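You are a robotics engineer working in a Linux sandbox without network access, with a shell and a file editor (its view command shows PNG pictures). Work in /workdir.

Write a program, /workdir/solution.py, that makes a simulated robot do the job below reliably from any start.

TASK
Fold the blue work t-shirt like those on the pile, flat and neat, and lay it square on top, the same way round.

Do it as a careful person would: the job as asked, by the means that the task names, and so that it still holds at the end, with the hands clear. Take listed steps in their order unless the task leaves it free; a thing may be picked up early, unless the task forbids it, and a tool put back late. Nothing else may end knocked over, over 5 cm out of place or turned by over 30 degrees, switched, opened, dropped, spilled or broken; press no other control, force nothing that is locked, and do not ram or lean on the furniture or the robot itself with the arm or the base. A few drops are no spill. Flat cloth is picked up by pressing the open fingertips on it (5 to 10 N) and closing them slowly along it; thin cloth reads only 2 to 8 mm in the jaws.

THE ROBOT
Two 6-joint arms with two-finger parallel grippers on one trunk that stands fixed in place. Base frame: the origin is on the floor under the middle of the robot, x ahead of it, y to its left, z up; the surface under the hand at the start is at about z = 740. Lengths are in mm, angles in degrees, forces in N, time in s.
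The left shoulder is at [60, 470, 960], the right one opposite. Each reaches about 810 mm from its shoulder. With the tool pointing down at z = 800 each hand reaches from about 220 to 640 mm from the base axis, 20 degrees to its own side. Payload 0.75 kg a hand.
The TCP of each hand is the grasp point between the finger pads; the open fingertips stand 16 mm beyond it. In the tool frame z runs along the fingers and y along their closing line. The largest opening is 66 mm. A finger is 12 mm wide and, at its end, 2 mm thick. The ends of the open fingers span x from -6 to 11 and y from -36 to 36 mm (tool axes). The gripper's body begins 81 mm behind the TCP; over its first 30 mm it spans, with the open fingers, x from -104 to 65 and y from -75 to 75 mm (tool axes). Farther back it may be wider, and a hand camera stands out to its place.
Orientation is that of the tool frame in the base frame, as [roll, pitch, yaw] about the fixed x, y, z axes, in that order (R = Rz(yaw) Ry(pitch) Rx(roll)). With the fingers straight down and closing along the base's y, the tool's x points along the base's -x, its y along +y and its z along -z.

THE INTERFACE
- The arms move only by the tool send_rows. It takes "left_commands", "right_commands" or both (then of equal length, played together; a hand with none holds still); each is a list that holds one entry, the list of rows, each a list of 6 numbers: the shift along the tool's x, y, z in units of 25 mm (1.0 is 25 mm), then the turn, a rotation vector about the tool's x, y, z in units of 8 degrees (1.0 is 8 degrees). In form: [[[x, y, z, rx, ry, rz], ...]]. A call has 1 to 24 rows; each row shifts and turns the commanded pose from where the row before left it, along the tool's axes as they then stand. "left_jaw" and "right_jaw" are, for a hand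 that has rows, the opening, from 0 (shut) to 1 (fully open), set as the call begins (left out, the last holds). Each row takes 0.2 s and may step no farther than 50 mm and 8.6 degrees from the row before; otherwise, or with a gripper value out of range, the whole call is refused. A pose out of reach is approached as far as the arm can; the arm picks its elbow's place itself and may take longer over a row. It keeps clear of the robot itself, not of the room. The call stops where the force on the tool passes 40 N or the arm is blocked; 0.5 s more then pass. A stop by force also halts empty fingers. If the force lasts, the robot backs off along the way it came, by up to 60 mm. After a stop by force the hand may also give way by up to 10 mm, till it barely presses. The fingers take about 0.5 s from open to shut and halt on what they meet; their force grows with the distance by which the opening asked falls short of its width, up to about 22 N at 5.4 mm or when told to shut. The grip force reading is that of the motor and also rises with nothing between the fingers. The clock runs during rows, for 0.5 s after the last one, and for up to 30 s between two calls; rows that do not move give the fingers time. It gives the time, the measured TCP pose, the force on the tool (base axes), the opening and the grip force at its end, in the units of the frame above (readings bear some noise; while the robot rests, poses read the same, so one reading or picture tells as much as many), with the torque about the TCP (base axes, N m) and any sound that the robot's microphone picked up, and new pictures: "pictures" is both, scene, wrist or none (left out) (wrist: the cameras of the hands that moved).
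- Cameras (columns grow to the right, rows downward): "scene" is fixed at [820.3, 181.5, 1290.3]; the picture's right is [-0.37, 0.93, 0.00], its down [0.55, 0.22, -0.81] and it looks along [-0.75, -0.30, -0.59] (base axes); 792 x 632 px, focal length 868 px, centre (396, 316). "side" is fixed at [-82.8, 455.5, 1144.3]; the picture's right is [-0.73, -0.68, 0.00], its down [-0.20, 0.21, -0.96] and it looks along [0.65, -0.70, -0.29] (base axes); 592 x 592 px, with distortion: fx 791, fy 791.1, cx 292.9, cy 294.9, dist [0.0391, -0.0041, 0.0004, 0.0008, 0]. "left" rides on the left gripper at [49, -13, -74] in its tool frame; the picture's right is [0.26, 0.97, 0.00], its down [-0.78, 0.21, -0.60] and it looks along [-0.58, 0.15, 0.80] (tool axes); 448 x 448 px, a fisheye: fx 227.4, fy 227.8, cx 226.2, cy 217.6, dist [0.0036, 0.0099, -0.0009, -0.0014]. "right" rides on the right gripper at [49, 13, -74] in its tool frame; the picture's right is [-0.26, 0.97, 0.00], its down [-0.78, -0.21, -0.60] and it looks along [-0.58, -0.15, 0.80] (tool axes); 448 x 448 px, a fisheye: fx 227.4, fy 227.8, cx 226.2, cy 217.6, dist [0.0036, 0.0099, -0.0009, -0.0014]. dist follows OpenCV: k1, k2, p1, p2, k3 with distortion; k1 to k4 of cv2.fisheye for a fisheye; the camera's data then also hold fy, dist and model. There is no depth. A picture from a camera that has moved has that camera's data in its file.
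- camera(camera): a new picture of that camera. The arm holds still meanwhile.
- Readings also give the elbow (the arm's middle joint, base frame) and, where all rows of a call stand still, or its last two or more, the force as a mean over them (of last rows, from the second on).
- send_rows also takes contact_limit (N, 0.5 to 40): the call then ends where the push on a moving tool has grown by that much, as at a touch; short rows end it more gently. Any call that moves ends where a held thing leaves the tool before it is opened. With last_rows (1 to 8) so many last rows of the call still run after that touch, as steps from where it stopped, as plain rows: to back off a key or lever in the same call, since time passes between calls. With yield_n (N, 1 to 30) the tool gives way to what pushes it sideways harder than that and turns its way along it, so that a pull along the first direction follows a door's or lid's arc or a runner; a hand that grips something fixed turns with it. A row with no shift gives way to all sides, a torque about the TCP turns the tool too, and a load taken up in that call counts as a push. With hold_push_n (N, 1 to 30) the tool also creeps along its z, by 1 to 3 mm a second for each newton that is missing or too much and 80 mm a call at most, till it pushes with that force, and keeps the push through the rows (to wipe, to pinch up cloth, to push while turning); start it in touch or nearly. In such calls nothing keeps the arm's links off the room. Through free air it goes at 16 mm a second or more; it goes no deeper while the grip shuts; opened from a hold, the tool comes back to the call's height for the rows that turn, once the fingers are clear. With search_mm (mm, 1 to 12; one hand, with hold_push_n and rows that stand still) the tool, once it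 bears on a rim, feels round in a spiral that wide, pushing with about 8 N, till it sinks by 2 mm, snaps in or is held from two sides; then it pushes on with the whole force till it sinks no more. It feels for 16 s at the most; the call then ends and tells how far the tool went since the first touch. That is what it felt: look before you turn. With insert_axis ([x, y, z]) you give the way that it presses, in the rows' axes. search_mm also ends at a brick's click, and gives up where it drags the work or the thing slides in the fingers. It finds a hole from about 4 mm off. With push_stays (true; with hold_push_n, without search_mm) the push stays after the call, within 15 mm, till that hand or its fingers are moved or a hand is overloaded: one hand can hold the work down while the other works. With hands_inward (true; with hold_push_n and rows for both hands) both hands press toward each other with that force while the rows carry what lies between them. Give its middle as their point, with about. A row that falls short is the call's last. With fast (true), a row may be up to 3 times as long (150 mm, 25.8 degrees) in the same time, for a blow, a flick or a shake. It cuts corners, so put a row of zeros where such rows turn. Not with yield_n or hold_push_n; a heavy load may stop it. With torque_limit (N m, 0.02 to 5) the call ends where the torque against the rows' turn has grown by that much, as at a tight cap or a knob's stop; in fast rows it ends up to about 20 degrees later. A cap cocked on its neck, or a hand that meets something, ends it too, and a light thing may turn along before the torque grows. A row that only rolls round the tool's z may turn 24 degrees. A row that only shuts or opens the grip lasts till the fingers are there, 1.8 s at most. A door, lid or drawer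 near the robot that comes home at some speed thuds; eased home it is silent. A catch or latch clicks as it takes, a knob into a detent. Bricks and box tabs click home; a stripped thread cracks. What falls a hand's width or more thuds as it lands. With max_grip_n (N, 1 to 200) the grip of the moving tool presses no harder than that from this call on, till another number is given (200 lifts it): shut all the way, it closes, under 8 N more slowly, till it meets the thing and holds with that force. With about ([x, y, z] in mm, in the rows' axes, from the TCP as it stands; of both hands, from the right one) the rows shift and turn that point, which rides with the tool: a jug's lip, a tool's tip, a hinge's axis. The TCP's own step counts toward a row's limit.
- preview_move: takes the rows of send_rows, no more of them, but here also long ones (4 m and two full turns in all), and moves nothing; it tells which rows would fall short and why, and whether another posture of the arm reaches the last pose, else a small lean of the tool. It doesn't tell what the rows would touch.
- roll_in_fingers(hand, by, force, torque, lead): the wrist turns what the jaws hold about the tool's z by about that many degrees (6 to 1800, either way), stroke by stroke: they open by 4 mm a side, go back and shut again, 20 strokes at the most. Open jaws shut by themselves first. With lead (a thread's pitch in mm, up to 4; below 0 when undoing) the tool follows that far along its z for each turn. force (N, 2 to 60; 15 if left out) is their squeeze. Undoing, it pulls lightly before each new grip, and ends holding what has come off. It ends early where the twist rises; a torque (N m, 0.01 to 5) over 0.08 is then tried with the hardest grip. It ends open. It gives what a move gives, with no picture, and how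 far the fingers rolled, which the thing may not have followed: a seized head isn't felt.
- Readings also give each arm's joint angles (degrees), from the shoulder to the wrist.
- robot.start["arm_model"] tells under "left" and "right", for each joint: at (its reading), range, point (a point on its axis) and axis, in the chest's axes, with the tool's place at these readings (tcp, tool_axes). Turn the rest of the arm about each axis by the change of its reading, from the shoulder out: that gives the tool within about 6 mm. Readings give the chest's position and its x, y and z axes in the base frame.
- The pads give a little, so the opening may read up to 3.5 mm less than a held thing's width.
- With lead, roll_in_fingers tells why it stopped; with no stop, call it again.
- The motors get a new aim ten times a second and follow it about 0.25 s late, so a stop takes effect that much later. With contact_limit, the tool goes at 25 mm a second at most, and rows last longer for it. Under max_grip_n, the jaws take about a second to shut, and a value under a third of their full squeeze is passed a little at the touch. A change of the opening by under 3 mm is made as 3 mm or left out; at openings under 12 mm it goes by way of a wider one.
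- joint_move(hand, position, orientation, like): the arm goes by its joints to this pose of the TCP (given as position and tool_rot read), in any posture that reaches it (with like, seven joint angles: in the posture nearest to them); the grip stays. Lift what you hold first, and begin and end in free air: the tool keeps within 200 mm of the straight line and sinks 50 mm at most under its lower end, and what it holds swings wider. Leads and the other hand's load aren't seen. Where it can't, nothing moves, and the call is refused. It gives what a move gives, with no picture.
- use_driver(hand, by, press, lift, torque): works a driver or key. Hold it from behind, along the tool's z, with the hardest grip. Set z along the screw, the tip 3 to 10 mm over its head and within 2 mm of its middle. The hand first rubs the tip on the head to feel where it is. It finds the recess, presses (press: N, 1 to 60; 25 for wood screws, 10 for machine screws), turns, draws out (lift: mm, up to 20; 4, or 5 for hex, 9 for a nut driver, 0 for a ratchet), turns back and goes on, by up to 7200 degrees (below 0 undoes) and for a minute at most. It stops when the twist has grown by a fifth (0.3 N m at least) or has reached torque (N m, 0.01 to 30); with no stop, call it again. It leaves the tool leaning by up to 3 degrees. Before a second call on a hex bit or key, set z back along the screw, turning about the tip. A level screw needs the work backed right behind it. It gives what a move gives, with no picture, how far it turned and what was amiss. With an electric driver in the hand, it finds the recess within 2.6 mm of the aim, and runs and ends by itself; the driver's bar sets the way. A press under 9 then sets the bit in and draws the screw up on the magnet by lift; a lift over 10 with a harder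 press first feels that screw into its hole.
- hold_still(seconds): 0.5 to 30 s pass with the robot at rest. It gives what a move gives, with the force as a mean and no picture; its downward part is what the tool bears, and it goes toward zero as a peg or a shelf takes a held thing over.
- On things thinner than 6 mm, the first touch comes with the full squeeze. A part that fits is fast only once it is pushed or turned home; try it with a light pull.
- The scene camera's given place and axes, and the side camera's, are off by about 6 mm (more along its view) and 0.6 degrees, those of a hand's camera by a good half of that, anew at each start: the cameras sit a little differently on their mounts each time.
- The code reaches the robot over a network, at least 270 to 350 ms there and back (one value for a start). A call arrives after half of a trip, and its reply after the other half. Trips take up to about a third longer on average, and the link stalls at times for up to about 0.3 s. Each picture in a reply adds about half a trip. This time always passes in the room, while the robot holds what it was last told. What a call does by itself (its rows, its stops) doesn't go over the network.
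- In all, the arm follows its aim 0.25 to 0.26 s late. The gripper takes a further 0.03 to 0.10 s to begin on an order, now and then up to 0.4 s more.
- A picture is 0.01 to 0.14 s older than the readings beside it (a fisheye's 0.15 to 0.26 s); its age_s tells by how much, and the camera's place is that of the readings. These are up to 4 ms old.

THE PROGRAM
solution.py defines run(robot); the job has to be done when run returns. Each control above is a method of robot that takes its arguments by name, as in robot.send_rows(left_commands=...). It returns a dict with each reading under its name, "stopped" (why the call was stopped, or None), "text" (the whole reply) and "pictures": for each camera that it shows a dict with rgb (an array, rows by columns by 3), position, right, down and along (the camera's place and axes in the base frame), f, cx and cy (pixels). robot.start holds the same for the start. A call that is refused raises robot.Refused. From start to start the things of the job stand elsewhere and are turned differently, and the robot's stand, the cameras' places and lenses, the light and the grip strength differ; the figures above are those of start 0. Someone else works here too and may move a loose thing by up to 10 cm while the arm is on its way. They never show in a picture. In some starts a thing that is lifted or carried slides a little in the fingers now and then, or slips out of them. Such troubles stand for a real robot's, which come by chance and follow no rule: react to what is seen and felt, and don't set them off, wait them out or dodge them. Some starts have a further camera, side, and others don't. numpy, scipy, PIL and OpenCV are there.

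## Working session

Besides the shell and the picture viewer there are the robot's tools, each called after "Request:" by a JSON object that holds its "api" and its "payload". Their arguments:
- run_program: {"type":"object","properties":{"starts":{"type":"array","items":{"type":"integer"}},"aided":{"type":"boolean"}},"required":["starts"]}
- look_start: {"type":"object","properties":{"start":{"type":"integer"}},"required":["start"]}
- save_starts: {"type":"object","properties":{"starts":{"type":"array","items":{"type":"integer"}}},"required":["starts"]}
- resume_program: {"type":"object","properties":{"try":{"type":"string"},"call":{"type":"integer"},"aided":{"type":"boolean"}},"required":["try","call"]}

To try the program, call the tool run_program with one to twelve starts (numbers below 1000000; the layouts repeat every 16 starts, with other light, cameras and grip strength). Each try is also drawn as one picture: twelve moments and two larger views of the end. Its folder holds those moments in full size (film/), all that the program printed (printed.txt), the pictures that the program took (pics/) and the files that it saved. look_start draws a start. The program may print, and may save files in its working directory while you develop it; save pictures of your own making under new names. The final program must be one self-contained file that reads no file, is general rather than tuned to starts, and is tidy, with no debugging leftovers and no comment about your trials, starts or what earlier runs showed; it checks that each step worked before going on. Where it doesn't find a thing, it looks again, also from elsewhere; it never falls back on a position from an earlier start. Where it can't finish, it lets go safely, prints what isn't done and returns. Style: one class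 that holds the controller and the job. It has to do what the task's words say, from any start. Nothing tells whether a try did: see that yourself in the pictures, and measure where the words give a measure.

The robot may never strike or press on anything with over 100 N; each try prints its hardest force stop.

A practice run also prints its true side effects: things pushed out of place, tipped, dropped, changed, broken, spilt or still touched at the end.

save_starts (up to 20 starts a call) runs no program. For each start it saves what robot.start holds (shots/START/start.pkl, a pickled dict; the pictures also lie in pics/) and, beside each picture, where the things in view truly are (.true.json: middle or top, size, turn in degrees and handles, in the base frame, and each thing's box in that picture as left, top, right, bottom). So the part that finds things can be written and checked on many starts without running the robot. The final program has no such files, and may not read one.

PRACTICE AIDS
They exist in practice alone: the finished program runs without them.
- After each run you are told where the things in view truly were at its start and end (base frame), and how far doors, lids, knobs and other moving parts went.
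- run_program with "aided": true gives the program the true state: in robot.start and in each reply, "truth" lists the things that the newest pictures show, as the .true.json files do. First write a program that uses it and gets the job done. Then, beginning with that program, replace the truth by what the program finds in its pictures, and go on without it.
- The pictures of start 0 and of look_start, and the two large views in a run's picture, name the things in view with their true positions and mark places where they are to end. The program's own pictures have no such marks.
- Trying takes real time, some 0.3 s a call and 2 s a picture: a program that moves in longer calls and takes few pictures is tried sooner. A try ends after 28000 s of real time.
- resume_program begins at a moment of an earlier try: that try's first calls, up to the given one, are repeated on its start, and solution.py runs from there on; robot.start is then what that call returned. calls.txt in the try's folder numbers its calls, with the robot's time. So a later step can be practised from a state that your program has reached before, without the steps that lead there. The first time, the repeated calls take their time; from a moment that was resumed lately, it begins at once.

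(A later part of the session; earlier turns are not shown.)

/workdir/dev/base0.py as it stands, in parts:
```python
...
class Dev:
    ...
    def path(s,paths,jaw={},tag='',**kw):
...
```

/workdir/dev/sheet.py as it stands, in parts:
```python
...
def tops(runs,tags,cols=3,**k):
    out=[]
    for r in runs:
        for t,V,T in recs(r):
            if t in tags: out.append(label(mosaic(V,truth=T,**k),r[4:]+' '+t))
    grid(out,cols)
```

```bash
cd /workdir && cat dev/devx.py dev/e4.py dev/fake.py dev/sheet.py dev/vis.py
```

```text
import pickle, time
np.set_printoptions(precision=1, suppress=True, linewidth=190)
LAYOUT={(392, 142, 976): 0, (282, 63, 1076): 1, (272, 99, 1072): 2, (332, 117, 991): 3, (380, 174, 985): 4, (287, 29, 1045): 5, (286, 34, 1048): 6, (344, 77, 1038): 7, (349, 229, 1038): 8, (330, 126, 1036): 9, (318, 154, 1026): 10, (340, 91, 975): 11, (325, 138, 1028): 12, (326, 262, 1072): 13, (332, 120, 1018): 14, (336, 105, 1024): 15}
class Dev(ShirtFolder):
    def __init__(s,robot):
        s.logf=open('log.txt','w'); s.recs=[]; s.tag=''; s.calls=0; s.lastruth=None
        super().__init__(robot)
        p=np.array(robot.start['left_position']); s.lay=LAYOUT[min(LAYOUT,key=lambda k:np.linalg.norm(p-k))]
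        s.note_truth()
    def say(s,*a): print(*a,file=s.logf,flush=True)
    def note_truth(s):
        T=s.reading.get('truth') or []; T=T['things'] if isinstance(T,dict) else T
        for t in T:
            if 'work' in t['name']: s.lastruth=t
            elif t['centre'][2]>760: s.piletruth=t
    def tell(s,tag):
        t=s.lastruth
        if t: s.say('TRUTH',tag,{k:t[k] for k in t if k not in ('name','box')})
    def follow(s,paths,**k):
        ok=super().follow(paths,**k); r=s.reading; s.note_truth()
        extra=[l for l in r['text'].split('\n') if not l.startswith(('clock','left_','right_','chest','left joints allow','right joints allow','pictures','truth'))]
        if extra: s.say('   TEXT',' | '.join(extra)[:900])
        for h in paths:
            p,R=s.tip_pose(h); g,G=s.goal[h]
            s.say(f"{s.tag:8s} t={r['clock']:.1f} {h[0]} tip={p} err={p-g} rot={np.degrees(Rotation.from_matrix(R@G.T).as_rotvec())} F={np.array(r[h+'_wrist_force'])} w={r[h+'_gripper_width']} g={r[h+'_gripper_force']} q={np.array(r[h+'_joint angles']).round()[[1,3,4,5,6]]} {r['stopped'] or ''}")
        return ok
    def keep(s,tag,views=None):
        out=[]
        for v in views or s.views():
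            o,A=s.camera_pose(v); c=dict(v['picture']); c.update(position=o,right=A[:,0],down=A[:,1],along=A[:,2]); out.append((v['name'],c))
        s.recs.append((tag,out,s.lastruth)); pickle.dump(s.recs,open('recs.pkl','wb')); s.tell(tag)
    def state(s):
        s.say('STATE',repr(dict(t=s.reading['clock'],joint_error={k:v.round(3).tolist() for k,v in s.joint_error.items()},mount_error={k:v.round(3).tolist() for k,v in s.mount_error.items()},aim={h:(s.aim[h][0].round(2).tolist(),s.aim[h][1].round(5).tolist()) for h in HANDS})))
    def setup(s):
        s.tag='survey'; V=s.survey(); oy=s.lastruth['centre'][1]; t=time.process_time()
        s.say('cal',s.calibrate(V,(oy-385,oy+420)),s.joint_error,time.process_time()-t); s.keep('cal',V)
    V=dict(opening=1.,depth=8,grip=None,shift=False,tilt=25)
    def snap(s,tag):
        for c in ('scene','side'):
            if c in s.robot.start['pictures'] or c=='scene':
                r=s.robot.camera(camera=c); s.reading=r; s.note_truth(); s.recs.append(('snap '+tag,[(c,r['pictures'][c])],None))
        s.tell(tag)
    def pinch(s,poses,surf=CLOTH,still=None,tries=3):
        V=s.V; H=list(poses); low={h:8.5*abs(poses[h][1][2,0]) for h in H}; out=[]
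        at=lambda H,dz,e={h:0 for h in H}: {h:(lifted(poses[h][0],surf+low[h]+dz)-e[h],poses[h][1]) for h in H}
        todo=H
        for k in range(tries):
            s.tag='hover'; s.move(*([at(todo,70)] if k==0 else []),at(todo,22),jaw=V['opening'] if k==0 else 1.)
            e={h:(s.tip_pose(h)[0]-s.goal[h][0])*[1,1,0] for h in todo}
            s.tag='down'; s.move(at(todo,-V['depth']-2*k,e),step=14)
            s.tag='shut'; kw=dict(max_grip_n=V['grip']) if V['grip'] else {}
            if still is not None and V['shift']:
                for f in (1/3,2/3,1):
                    s.move({h:(s.goal[h][0]+np.array(still)*11*V['opening'],s.goal[h][1]) for h in todo},jaw=V['opening']*(1-f),step=6,**kw)
                s.move(s.shifted(todo,0),jaw=0,**kw)
            else: s.move(s.shifted(todo,np.array([0,0,-.3])),step=.05,jaw=0,**kw)
            for h in todo: s.goal[h]=(lifted(s.goal[h][0]+e[h],surf),s.goal[h][1])
            out.append([s.reading[h+'_gripper_width'] for h in todo])
            todo=[h for h in todo if s.reading[h+'_gripper_width']<1.3]
            if not todo: break
            s.move(at(todo,25))
        s.W.append(out)
    W=[]
    def release(s,H,away,opening=.3):
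        s.tag='open'; s.move(s.shifted(H,UP*.2),step=.1,jaw=opening)
        s.tag='up'; s.move(s.shifted(H,np.array(away)*25+UP*10),s.shifted(H,np.array(away)*40+UP*70),step=25)
    def overview(s,tag,y=0,x=400,lean=8,pictures='wrist'):
        s.tag='view'; s.move({h:(np.array([x,SIDE[h]*260+y*.6,1150]),tool_axes(0,lean)) for h in HANDS},hold=2,jaw=1.,pictures=pictures); s.keep(tag)
    def legs(s,H,*offs):
        # offsets (dx,dy,z above the cloth,tilt toward +x) from the present goal
        g={h:s.goal[h] for h in H}
        return [{h:(lifted(g[h][0][:2]+(o[0],o[1]),CLOTH+o[2]),turn([0,-1,0],o[3])@g[h][1]) for h in H} for o in offs]
def run(robot):
    d=Dev(robot); d.setup(); sh=d.lastruth; oy=sh['centre'][1]
    d.V=dict(zip(('opening','depth','grip','shift','tilt'),{4:(1,8,None,False,25),7:(1,8,25,False,25),0:(1,4,None,True,25),13:(1,4,25,True,25),5:(.75,4,None,False,0),3:(.75,8,25,True,0),9:(1,8,None,True,40),12:(.75,4,25,False,40)}[d.lay]))
    d.say('variant',d.V); T=d.V['tilt']
    c=np.array(sh['own_corners']); nk=np.array(sh['neck'])
    P=dict(left=(590,nk[1]-90),right=(c[1,0]-35,c[1,1]+30))
    d.pinch({h:d.pinch_pose(h,P[h],0) for h in HANDS})
    d.tag='pull'; d.move(*d.legs(HANDS,(10,0,35,10),(115,0,30,0)),step=25)
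    d.release(HANDS,(0,0,0),.6); d.overview('flat',oy)
    sh=d.lastruth; c=np.array(sh['own_corners']); nk=np.array(sh['neck'])
    hem=c[0,:2]+241*unit(c[1,:2]-c[0,:2]); u=unit(nk[:2]-hem); v=np.array([u[1],-u[0]])
    P=dict(left=nk[:2]-143*v-45*u,right=hem-143*v+25*u)
    d.pinch({h:d.pinch_pose(h,P[h],bearing(v)) for h in HANDS},still=(1,0,0))
    dx=290-np.mean([d.goal[h][0][0] for h in HANDS]); L=d.legs(HANDS,(30,0,70,0),(dx+225,0,225,T/2),(dx+30,0,35,T),(dx,0,18,T))
    d.tag='lift'; d.move(*L[:2],step=30); d.snap('lift1')
    d.tag='lay'; d.move(*L[2:],step=25); d.snap('laid1')
    d.release(HANDS,(-1,0,0)); d.overview('fold1',oy,360)
    sh=d.lastruth; nk=np.array(sh['neck']); c=np.array(sh['own_corners']); hem=c[1,:2]-241*v; u=unit(nk[:2]-hem); v=np.array([u[1],-u[0]])
    P=dict(left=nk[:2]+143*v-45*u,right=hem+143*v+25*u)
    d.pinch({h:d.pinch_pose(h,P[h],bearing(v)) for h in HANDS},still=(-1,0,0))
    dx=np.mean([P[h][0]-d.goal[h][0][0] for h in HANDS])-30; L=d.legs(HANDS,(dx-40,0,60,0),(dx-190,0,215,0),(dx-25,0,45,-T/2),(dx,0,18,-T/2))
    d.tag='lift'; d.move(*L[:2],step=30); d.snap('lift2')
    d.tag='lay'; d.move(*L[2:],step=25); d.snap('laid2')
    d.release(HANDS,(1,0,0)); d.overview('fold2',oy,340); d.state()
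    print(d.W)
# kinematics-only stand-in for the robot, to catch coding errors and poses out of reach
import sys,pickle,json,os,numpy as np
from scipy.spatial.transform import Rotation as Rot
class Fake:
    class Refused(Exception): pass
    def __init__(s,n):
        s.start=pickle.load(open(f'/workdir/shots/{n}/start.pkl','rb')); s.start['truth']=json.load(open(f'/workdir/shots/{n}/pics/000_right.true.json'))['things']
        s.st=dict(s.start); s.P={h:(np.array(s.st[h+'_position']),Rot.from_euler('xyz',s.st[h+'_tool_rot'],degrees=True).as_matrix()) for h in ('left','right')}; s.n=0
    def send_rows(s,**k):
        s.st=dict(s.st); s.n+=1
        for h in s.P:
            if h+'_commands' not in k: continue
            p,R=s.P[h]; rows=k[h+'_commands'][0]; assert 1<=len(rows)<=24
            for r in rows:
                assert np.linalg.norm(r[:3])<=2 and np.linalg.norm(r[3:])*8<=8.6,r
                p=p+R@r[:3]*25; R=R@Rot.from_rotvec(np.radians(r[3:])*8).as_matrix()
            s.P[h]=p,R; s.st[h+'_position']=p.tolist(); s.st[h+'_tool_rot']=Rot.from_matrix(R).as_euler('xyz',degrees=True).tolist()
            if h+'_jaw' in k: s.st[h+'_gripper_width']=max(3,66*k[h+'_jaw'])
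        s.st['text']=''; s.st['clock']+=len(rows)*.2+.85
        return s.st
    def camera(s,camera): return s.st
if __name__=='__main__':
    src=open('/workdir/solution.py').read(); os.makedirs('/workdir/tmp/f',exist_ok=True); os.chdir('/workdir/tmp/f')
    for n in sys.argv[1:]:
        g={}; exec(compile(src,'solution.py','exec'),g); g['ShirtFolder'].calibrate=lambda *a:(9999,0); f=Fake(int(n)); g['run'](f); print('calls',f.n,'clock',round(f.st['clock']))
import sys; sys.path.insert(0,'/workdir/dev')
from vis import *
def recs(run): return pickle.load(open(f'/workdir/runs/{run}/recs.pkl','rb'))
def mosaic(views,res=2.5,box=(170,930,-800,560),z=742,truth=None):
    acc=0; wt=0
    x0,x1,y0,y1=box
    xs=np.arange(x1,x0,-res); ys=np.arange(y1,y0,-res)
    P=np.stack([*np.meshgrid(xs,ys,indexing='ij'),np.full((len(xs),len(ys)),z)],-1)
    for n,c in views:
        u,v,ok=project(c,P); h,w=c['rgb'].shape[:2]
        ok&=(u>2)&(v>2)&(u<w-3)&(v<h-3)
        if c.get('model')=='fisheye': ok&=np.hypot(u-c['cx'],v-c['cy'])<236
        im=cv2.remap(c['rgb'],u.astype('f4'),v.astype('f4'),cv2.INTER_LINEAR).astype('f4')
        dark=((c['rgb'].max(2)<75)&(c['rgb'][...,2].astype(int)-c['rgb'][...,0]<22)).astype('u1'); dark=cv2.dilate(cv2.morphologyEx(dark,cv2.MORPH_OPEN,np.ones((3,3))),np.ones((7,7)))
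        dk=cv2.remap(dark,u.astype('f4'),v.astype('f4'),cv2.INTER_NEAREST)
        d=P-c['position']; s=(-d[...,2]/np.linalg.norm(d,axis=-1))**14*(1 if n in('left','right') else .02)*ok*np.where(dk,1e-7,1)
        acc=acc+im*s[...,None]; wt=wt+s
    im=(acc/(wt[...,None]+1e-30)).astype('u1'); o=im.copy()
    for x in range(200,1000,100): r=int((x1-x)/res); cv2.line(o,(0,r),(len(ys),r),(255,0,0),1)
    for y in range(-800,700,100): q=int((y1-y)/res); cv2.line(o,(q,0),(q,len(xs)),(255,0,0),1+(y==0))
    im=cv2.addWeighted(im,.8,o,.2,0)
    if truth:
        for p in truth['own_corners']+[truth['neck']]: cv2.circle(im,(int((y1-p[1])/res),int((x1-p[0])/res)),3,(255,0,255),-1)
    return im
def label(im,t): cv2.putText(im,str(t),(4,16),0,.55,(255,0,0),2); return im
def grid(ims,cols,name='/workdir/tmp/o.jpg'):
    ims=list(ims); h=max(i.shape[0] for i in ims); w=max(i.shape[1] for i in ims)
    ims=[np.pad(i,((0,h-i.shape[0]+2),(0,w-i.shape[1]+2),(0,0))) for i in ims]
    while len(ims)%cols: ims.append(ims[0]*0)
    save(name,np.vstack([np.hstack(ims[i:i+cols]) for i in range(0,len(ims),cols)]))
def tops(runs,tags,cols=3,**k):
    out=[]
    for r in runs:
        for t,V,T in recs(r):
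            if t in tags: out.append(label(mosaic(V,truth=T,**k),r[4:]+' '+t))
    grid(out,cols)
import numpy as np, cv2, json, pickle, os, glob
from PIL import Image
def load(path):
    d=json.load(open(path.replace('.png','.json')))
    d={k:(np.array(v) if isinstance(v,list) else v) for k,v in d.items()}
    d['rgb']=np.array(Image.open(path).convert('RGB'))
    return d
def project(c,P):
    P=np.asarray(P,float); d=P-c['position']
    x=d@c['right']; y=d@c['down']; z=d@c['along']
    fy=c.get('fy',c['f'])
    if c.get('model')=='fisheye':
        r=np.hypot(x,y)+1e-9; th=np.arctan2(r,z); k=c['dist']
        td=th*(1+k[0]*th**2+k[1]*th**4+k[2]*th**6+k[3]*th**8)
        u=c['cx']+c['f']*td*x/r; v=c['cy']+fy*td*y/r; ok=th<1.15
    else:
        ok=z>1; z=np.where(ok,z,1); a=x/z; b=y/z
        if 'dist' in c and c['dist'] is not None:
            k1,k2,p1,p2,k3=c['dist']; r2=a*a+b*b; s=1+k1*r2+k2*r2**2+k3*r2**3
            ok=ok&(r2<1)
            a,b=a*s+2*p1*a*b+p2*(r2+2*a*a), b*s+p1*(r2+2*b*b)+2*p2*a*b
        u=c['cx']+c['f']*a; v=c['cy']+fy*b
    return u,v,ok
X0,X1,Y0,Y1=100,950,-900,700
def ortho(c,z=742,res=1.5,grid=True,box=None):
    x0,x1,y0,y1=box or (X0,X1,Y0,Y1)
    xs=np.arange(x1,x0,-res); ys=np.arange(y1,y0,-res)
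    P=np.stack([*np.meshgrid(xs,ys,indexing='ij'),np.full((len(xs),len(ys)),z)],-1)
    u,v,ok=project(c,P)
    im=cv2.remap(c['rgb'],np.where(ok,u,-9).astype('f4'),np.where(ok,v,-9).astype('f4'),cv2.INTER_CUBIC)
    if grid:
        o=im.copy()
        for x in range(-1000,1500,100):
            r=int((x1-x)/res); cv2.line(o,(0,r),(len(ys),r),(255,0,0),1); cv2.putText(im,str(x),(2,r-2),0,.4,(255,60,0),1);cv2.putText(o,str(x),(2,r-2),0,.4,(255,60,0),1)
        for y in range(-1000,1500,100):
            q=int((y1-y)/res); cv2.line(o,(q,0),(q,len(xs)),(255,0,0),1); cv2.putText(im,str(y),(q+2,12),0,.4,(255,60,0),1);cv2.putText(o,str(y),(q+2,12),0,.4,(255,60,0),1)
        im=cv2.addWeighted(im,.7,o,.3,0)
    return im
def save(p,im): Image.fromarray(im).save(p,quality=90)
```

Request:
{"api": "run_program", "payload": {"starts": [4,7,0,13,5,3,9,12], "aided": true}}

```text
start 4: the program ran to its end; ended at 104 s after 39 calls; force stops 0; side effects: none; picture: runs/007_start4/film.png
truly, at the start (base frame, mm): blue work t-shirt middle [438.0, 6.0, 744.0], its own corners (two of the hem, then the upper outer ends) [[238.0, -364.0, 742.0], [605.0, -352.0, 742.0], [695.0, 200.0, 742.0], [211.0, 178.0, 658.0]], the middle of its top edge [445.0, 316.0, 742.0], 78% lying open; folded blue t-shirt middle [513.0, -540.0, 769.0], turned -90.0 degrees; folded blue t-shirt middle [507.0, -534.0, 750.0], turned -93.0 degrees
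truly, at the end (base frame, mm): blue work t-shirt middle [418.0, 8.0, 750.0], its own corners (two of the hem, then the upper outer ends) [[337.0, -359.0, 742.0], [491.0, -337.0, 741.0], [375.0, 200.0, 747.0], [470.0, 189.0, 741.0]], the middle of its top edge [446.0, 297.0, 742.0], 46% lying open
[[[0.0, 8.7], [3.8]], [[4.5, 3.1]], [[6.5, 4.2]]]

start 7: the program ran to its end; ended at 87 s after 35 calls; force stops 0; side effects: none; picture: runs/007_start7/film.png
truly, at the start (base frame, mm): blue work t-shirt middle [438.0, -44.0, 744.0], its own corners (two of the hem, then the upper outer ends) [[238.0, -414.0, 742.0], [605.0, -402.0, 742.0], [695.0, 150.0, 742.0], [211.0, 128.0, 658.0]], the middle of its top edge [445.0, 266.0, 742.0], 78% lying open
truly, at the end (base frame, mm): blue work t-shirt middle [406.0, -40.0, 749.0], its own corners (two of the hem, then the upper outer ends) [[353.0, -412.0, 742.0], [474.0, -399.0, 742.0], [383.0, 156.0, 748.0], [414.0, 136.0, 753.0]], the middle of its top edge [399.0, 264.0, 752.0], 47% lying open
[[[5.1, 3.6]], [[7.9, 4.2]], [[6.1, 6.6]]]

start 0: the program ran to its end; ended at 102 s after 45 calls; force stops 0; side effects: none; picture: runs/007_start0/film.png
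truly, at the start (base frame, mm): blue work t-shirt middle [438.0, 6.0, 744.0], its own corners (two of the hem, then the upper outer ends) [[238.0, -364.0, 742.0], [605.0, -352.0, 742.0], [695.0, 200.0, 742.0], [211.0, 178.0, 658.0]], the middle of its top edge [445.0, 316.0, 742.0], 78% lying open
truly, at the end (base frame, mm): blue work t-shirt middle [413.0, 15.0, 748.0], its own corners (two of the hem, then the upper outer ends) [[348.0, -350.0, 742.0], [464.0, -348.0, 742.0], [363.0, 197.0, 745.0], [465.0, 203.0, 741.0]], the middle of its top edge [427.0, 318.0, 742.0], 51% lying open
[[[0.0, 5.2], [3.4]], [[4.2, 5.5]], [[3.9, 4.7]]]

start 13: the program ran to its end; ended at 86 s after 41 calls; force stops 0; side effects: none; picture: runs/007_start13/film.png
truly, at the start (base frame, mm): blue work t-shirt middle [438.0, 106.0, 744.0], its own corners (two of the hem, then the upper outer ends) [[238.0, -264.0, 742.0], [605.0, -251.0, 742.0], [694.0, 300.0, 742.0], [211.0, 278.0, 658.0]], the middle of its top edge [445.0, 416.0, 742.0], 78% lying open
truly, at the end (base frame, mm): blue work t-shirt middle [426.0, 114.0, 748.0], its own corners (two of the hem, then the upper outer ends) [[379.0, -251.0, 742.0], [476.0, -241.0, 742.0], [362.0, 304.0, 746.0], [482.0, 300.0, 741.0]], the middle of its top edge [437.0, 419.0, 742.0], 50% lying open
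[[[3.3, 3.3]], [[3.7, 3.1]], [[3.7, 3.3]]]

start 5: the program ran to its end; ended at 110 s after 43 calls; force stops 0; side effects: none; picture: runs/007_start5/film.png
truly, at the start (base frame, mm): blue work t-shirt middle [438.0, -94.0, 744.0], its own corners (two of the hem, then the upper outer ends) [[238.0, -464.0, 742.0], [605.0, -452.0, 742.0], [695.0, 100.0, 742.0], [211.0, 78.0, 658.0]], the middle of its top edge [445.0, 216.0, 742.0], 78% lying open; folded blue t-shirt middle [516.0, -625.0, 769.0], turned -90.0 degrees; folded blue t-shirt middle [510.0, -619.0, 750.0], turned -92.0 degrees
truly, at the end (base frame, mm): blue work t-shirt middle [420.0, -85.0, 748.0], its own corners (two of the hem, then the upper outer ends) [[358.0, -456.0, 742.0], [479.0, -445.0, 741.0], [398.0, 109.0, 745.0], [493.0, 86.0, 744.0]], the middle of its top edge [422.0, 221.0, 752.0], 50% lying open
[[[0.0, 4.3], [4.0]], [[0.0, 4.3], [7.4]], [[4.3, 3.7]]]

start 3: the program ran to its end; ended at 92 s after 41 calls; force stops 0; side effects: none; picture: runs/007_start3/film.png
truly, at the start (base frame, mm): blue work t-shirt middle [438.0, -44.0, 744.0], its own corners (two of the hem, then the upper outer ends) [[238.0, -414.0, 742.0], [605.0, -402.0, 742.0], [695.0, 150.0, 742.0], [211.0, 128.0, 658.0]], the middle of its top edge [445.0, 266.0, 742.0], 78% lying open; folded blue t-shirt middle [476.0, -575.0, 769.0], turned -88.0 degrees; folded blue t-shirt middle [470.0, -570.0, 750.0], turned -91.0 degrees
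truly, at the end (base frame, mm): blue work t-shirt middle [407.0, -41.0, 748.0], its own corners (two of the hem, then the upper outer ends) [[359.0, -408.0, 742.0], [482.0, -399.0, 742.0], [395.0, 144.0, 745.0], [470.0, 134.0, 741.0]], the middle of its top edge [402.0, 266.0, 751.0], 50% lying open
[[[3.2, 4.5]], [[3.6, 6.1]], [[8.5, 3.4]]]

start 9: the program ran to its end; ended at 88 s after 41 calls; force stops 0; side effects: none; picture: runs/007_start9/film.png
truly, at the start (base frame, mm): blue work t-shirt middle [438.0, -44.0, 744.0], its own corners (two of the hem, then the upper outer ends) [[238.0, -414.0, 742.0], [605.0, -402.0, 742.0], [695.0, 150.0, 742.0], [211.0, 128.0, 658.0]], the middle of its top edge [445.0, 266.0, 742.0], 78% lying open; folded blue t-shirt middle [511.0, -576.0, 769.0], turned -89.0 degrees; folded blue t-shirt middle [505.0, -570.0, 750.0], turned -92.0 degrees
truly, at the end (base frame, mm): blue work t-shirt middle [411.0, -46.0, 748.0], its own corners (two of the hem, then the upper outer ends) [[359.0, -414.0, 742.0], [471.0, -408.0, 742.0], [382.0, 139.0, 745.0], [471.0, 136.0, 742.0]], the middle of its top edge [417.0, 260.0, 746.0], 50% lying open
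[[[3.5, 4.8]], [[6.2, 3.5]], [[5.5, 4.0]]]

start 12: the program ran to its end; ended at 84 s after 35 calls; force stops 0; side effects: none; picture: runs/007_start12/film.png
truly, at the start (base frame, mm): blue work t-shirt middle [438.0, 56.0, 744.0], its own corners (two of the hem, then the upper outer ends) [[238.0, -314.0, 742.0], [605.0, -302.0, 742.0], [695.0, 250.0, 742.0], [211.0, 228.0, 658.0]], the middle of its top edge [445.0, 366.0, 742.0], 78% lying open; folded blue t-shirt middle [551.0, -494.0, 769.0], turned -88.0 degrees; folded blue t-shirt middle [545.0, -489.0, 750.0], turned -90.0 degrees
truly, at the end (base frame, mm): blue work t-shirt middle [414.0, 65.0, 748.0], its own corners (two of the hem, then the upper outer ends) [[364.0, -305.0, 742.0], [440.0, -287.0, 742.0], [407.0, 266.0, 748.0], [394.0, 229.0, 753.0]], the middle of its top edge [404.0, 370.0, 749.0], 49% lying open
[[[3.1, 3.4]], [[3.4, 3.9]], [[3.4, 3.1]]]
```

```bash
cd /workdir && python3 -c "
import sys; sys.path.insert(0,'dev')
from sheet import *
tops(['007_start4','007_start7','007_start0','007_start13'],['flat','fold1','fold2'],3,res=2.0,box=(170,830,-600,560))
import shutil; shutil.copy('tmp/o.jpg','tmp/a.jpg')
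tops(['007_start5','007_start3','007_start9','007_start12'],['flat','fold1','fold2'],3,res=2.0,box=(170,830,-600,560))
"
```

```text
(no output)
```

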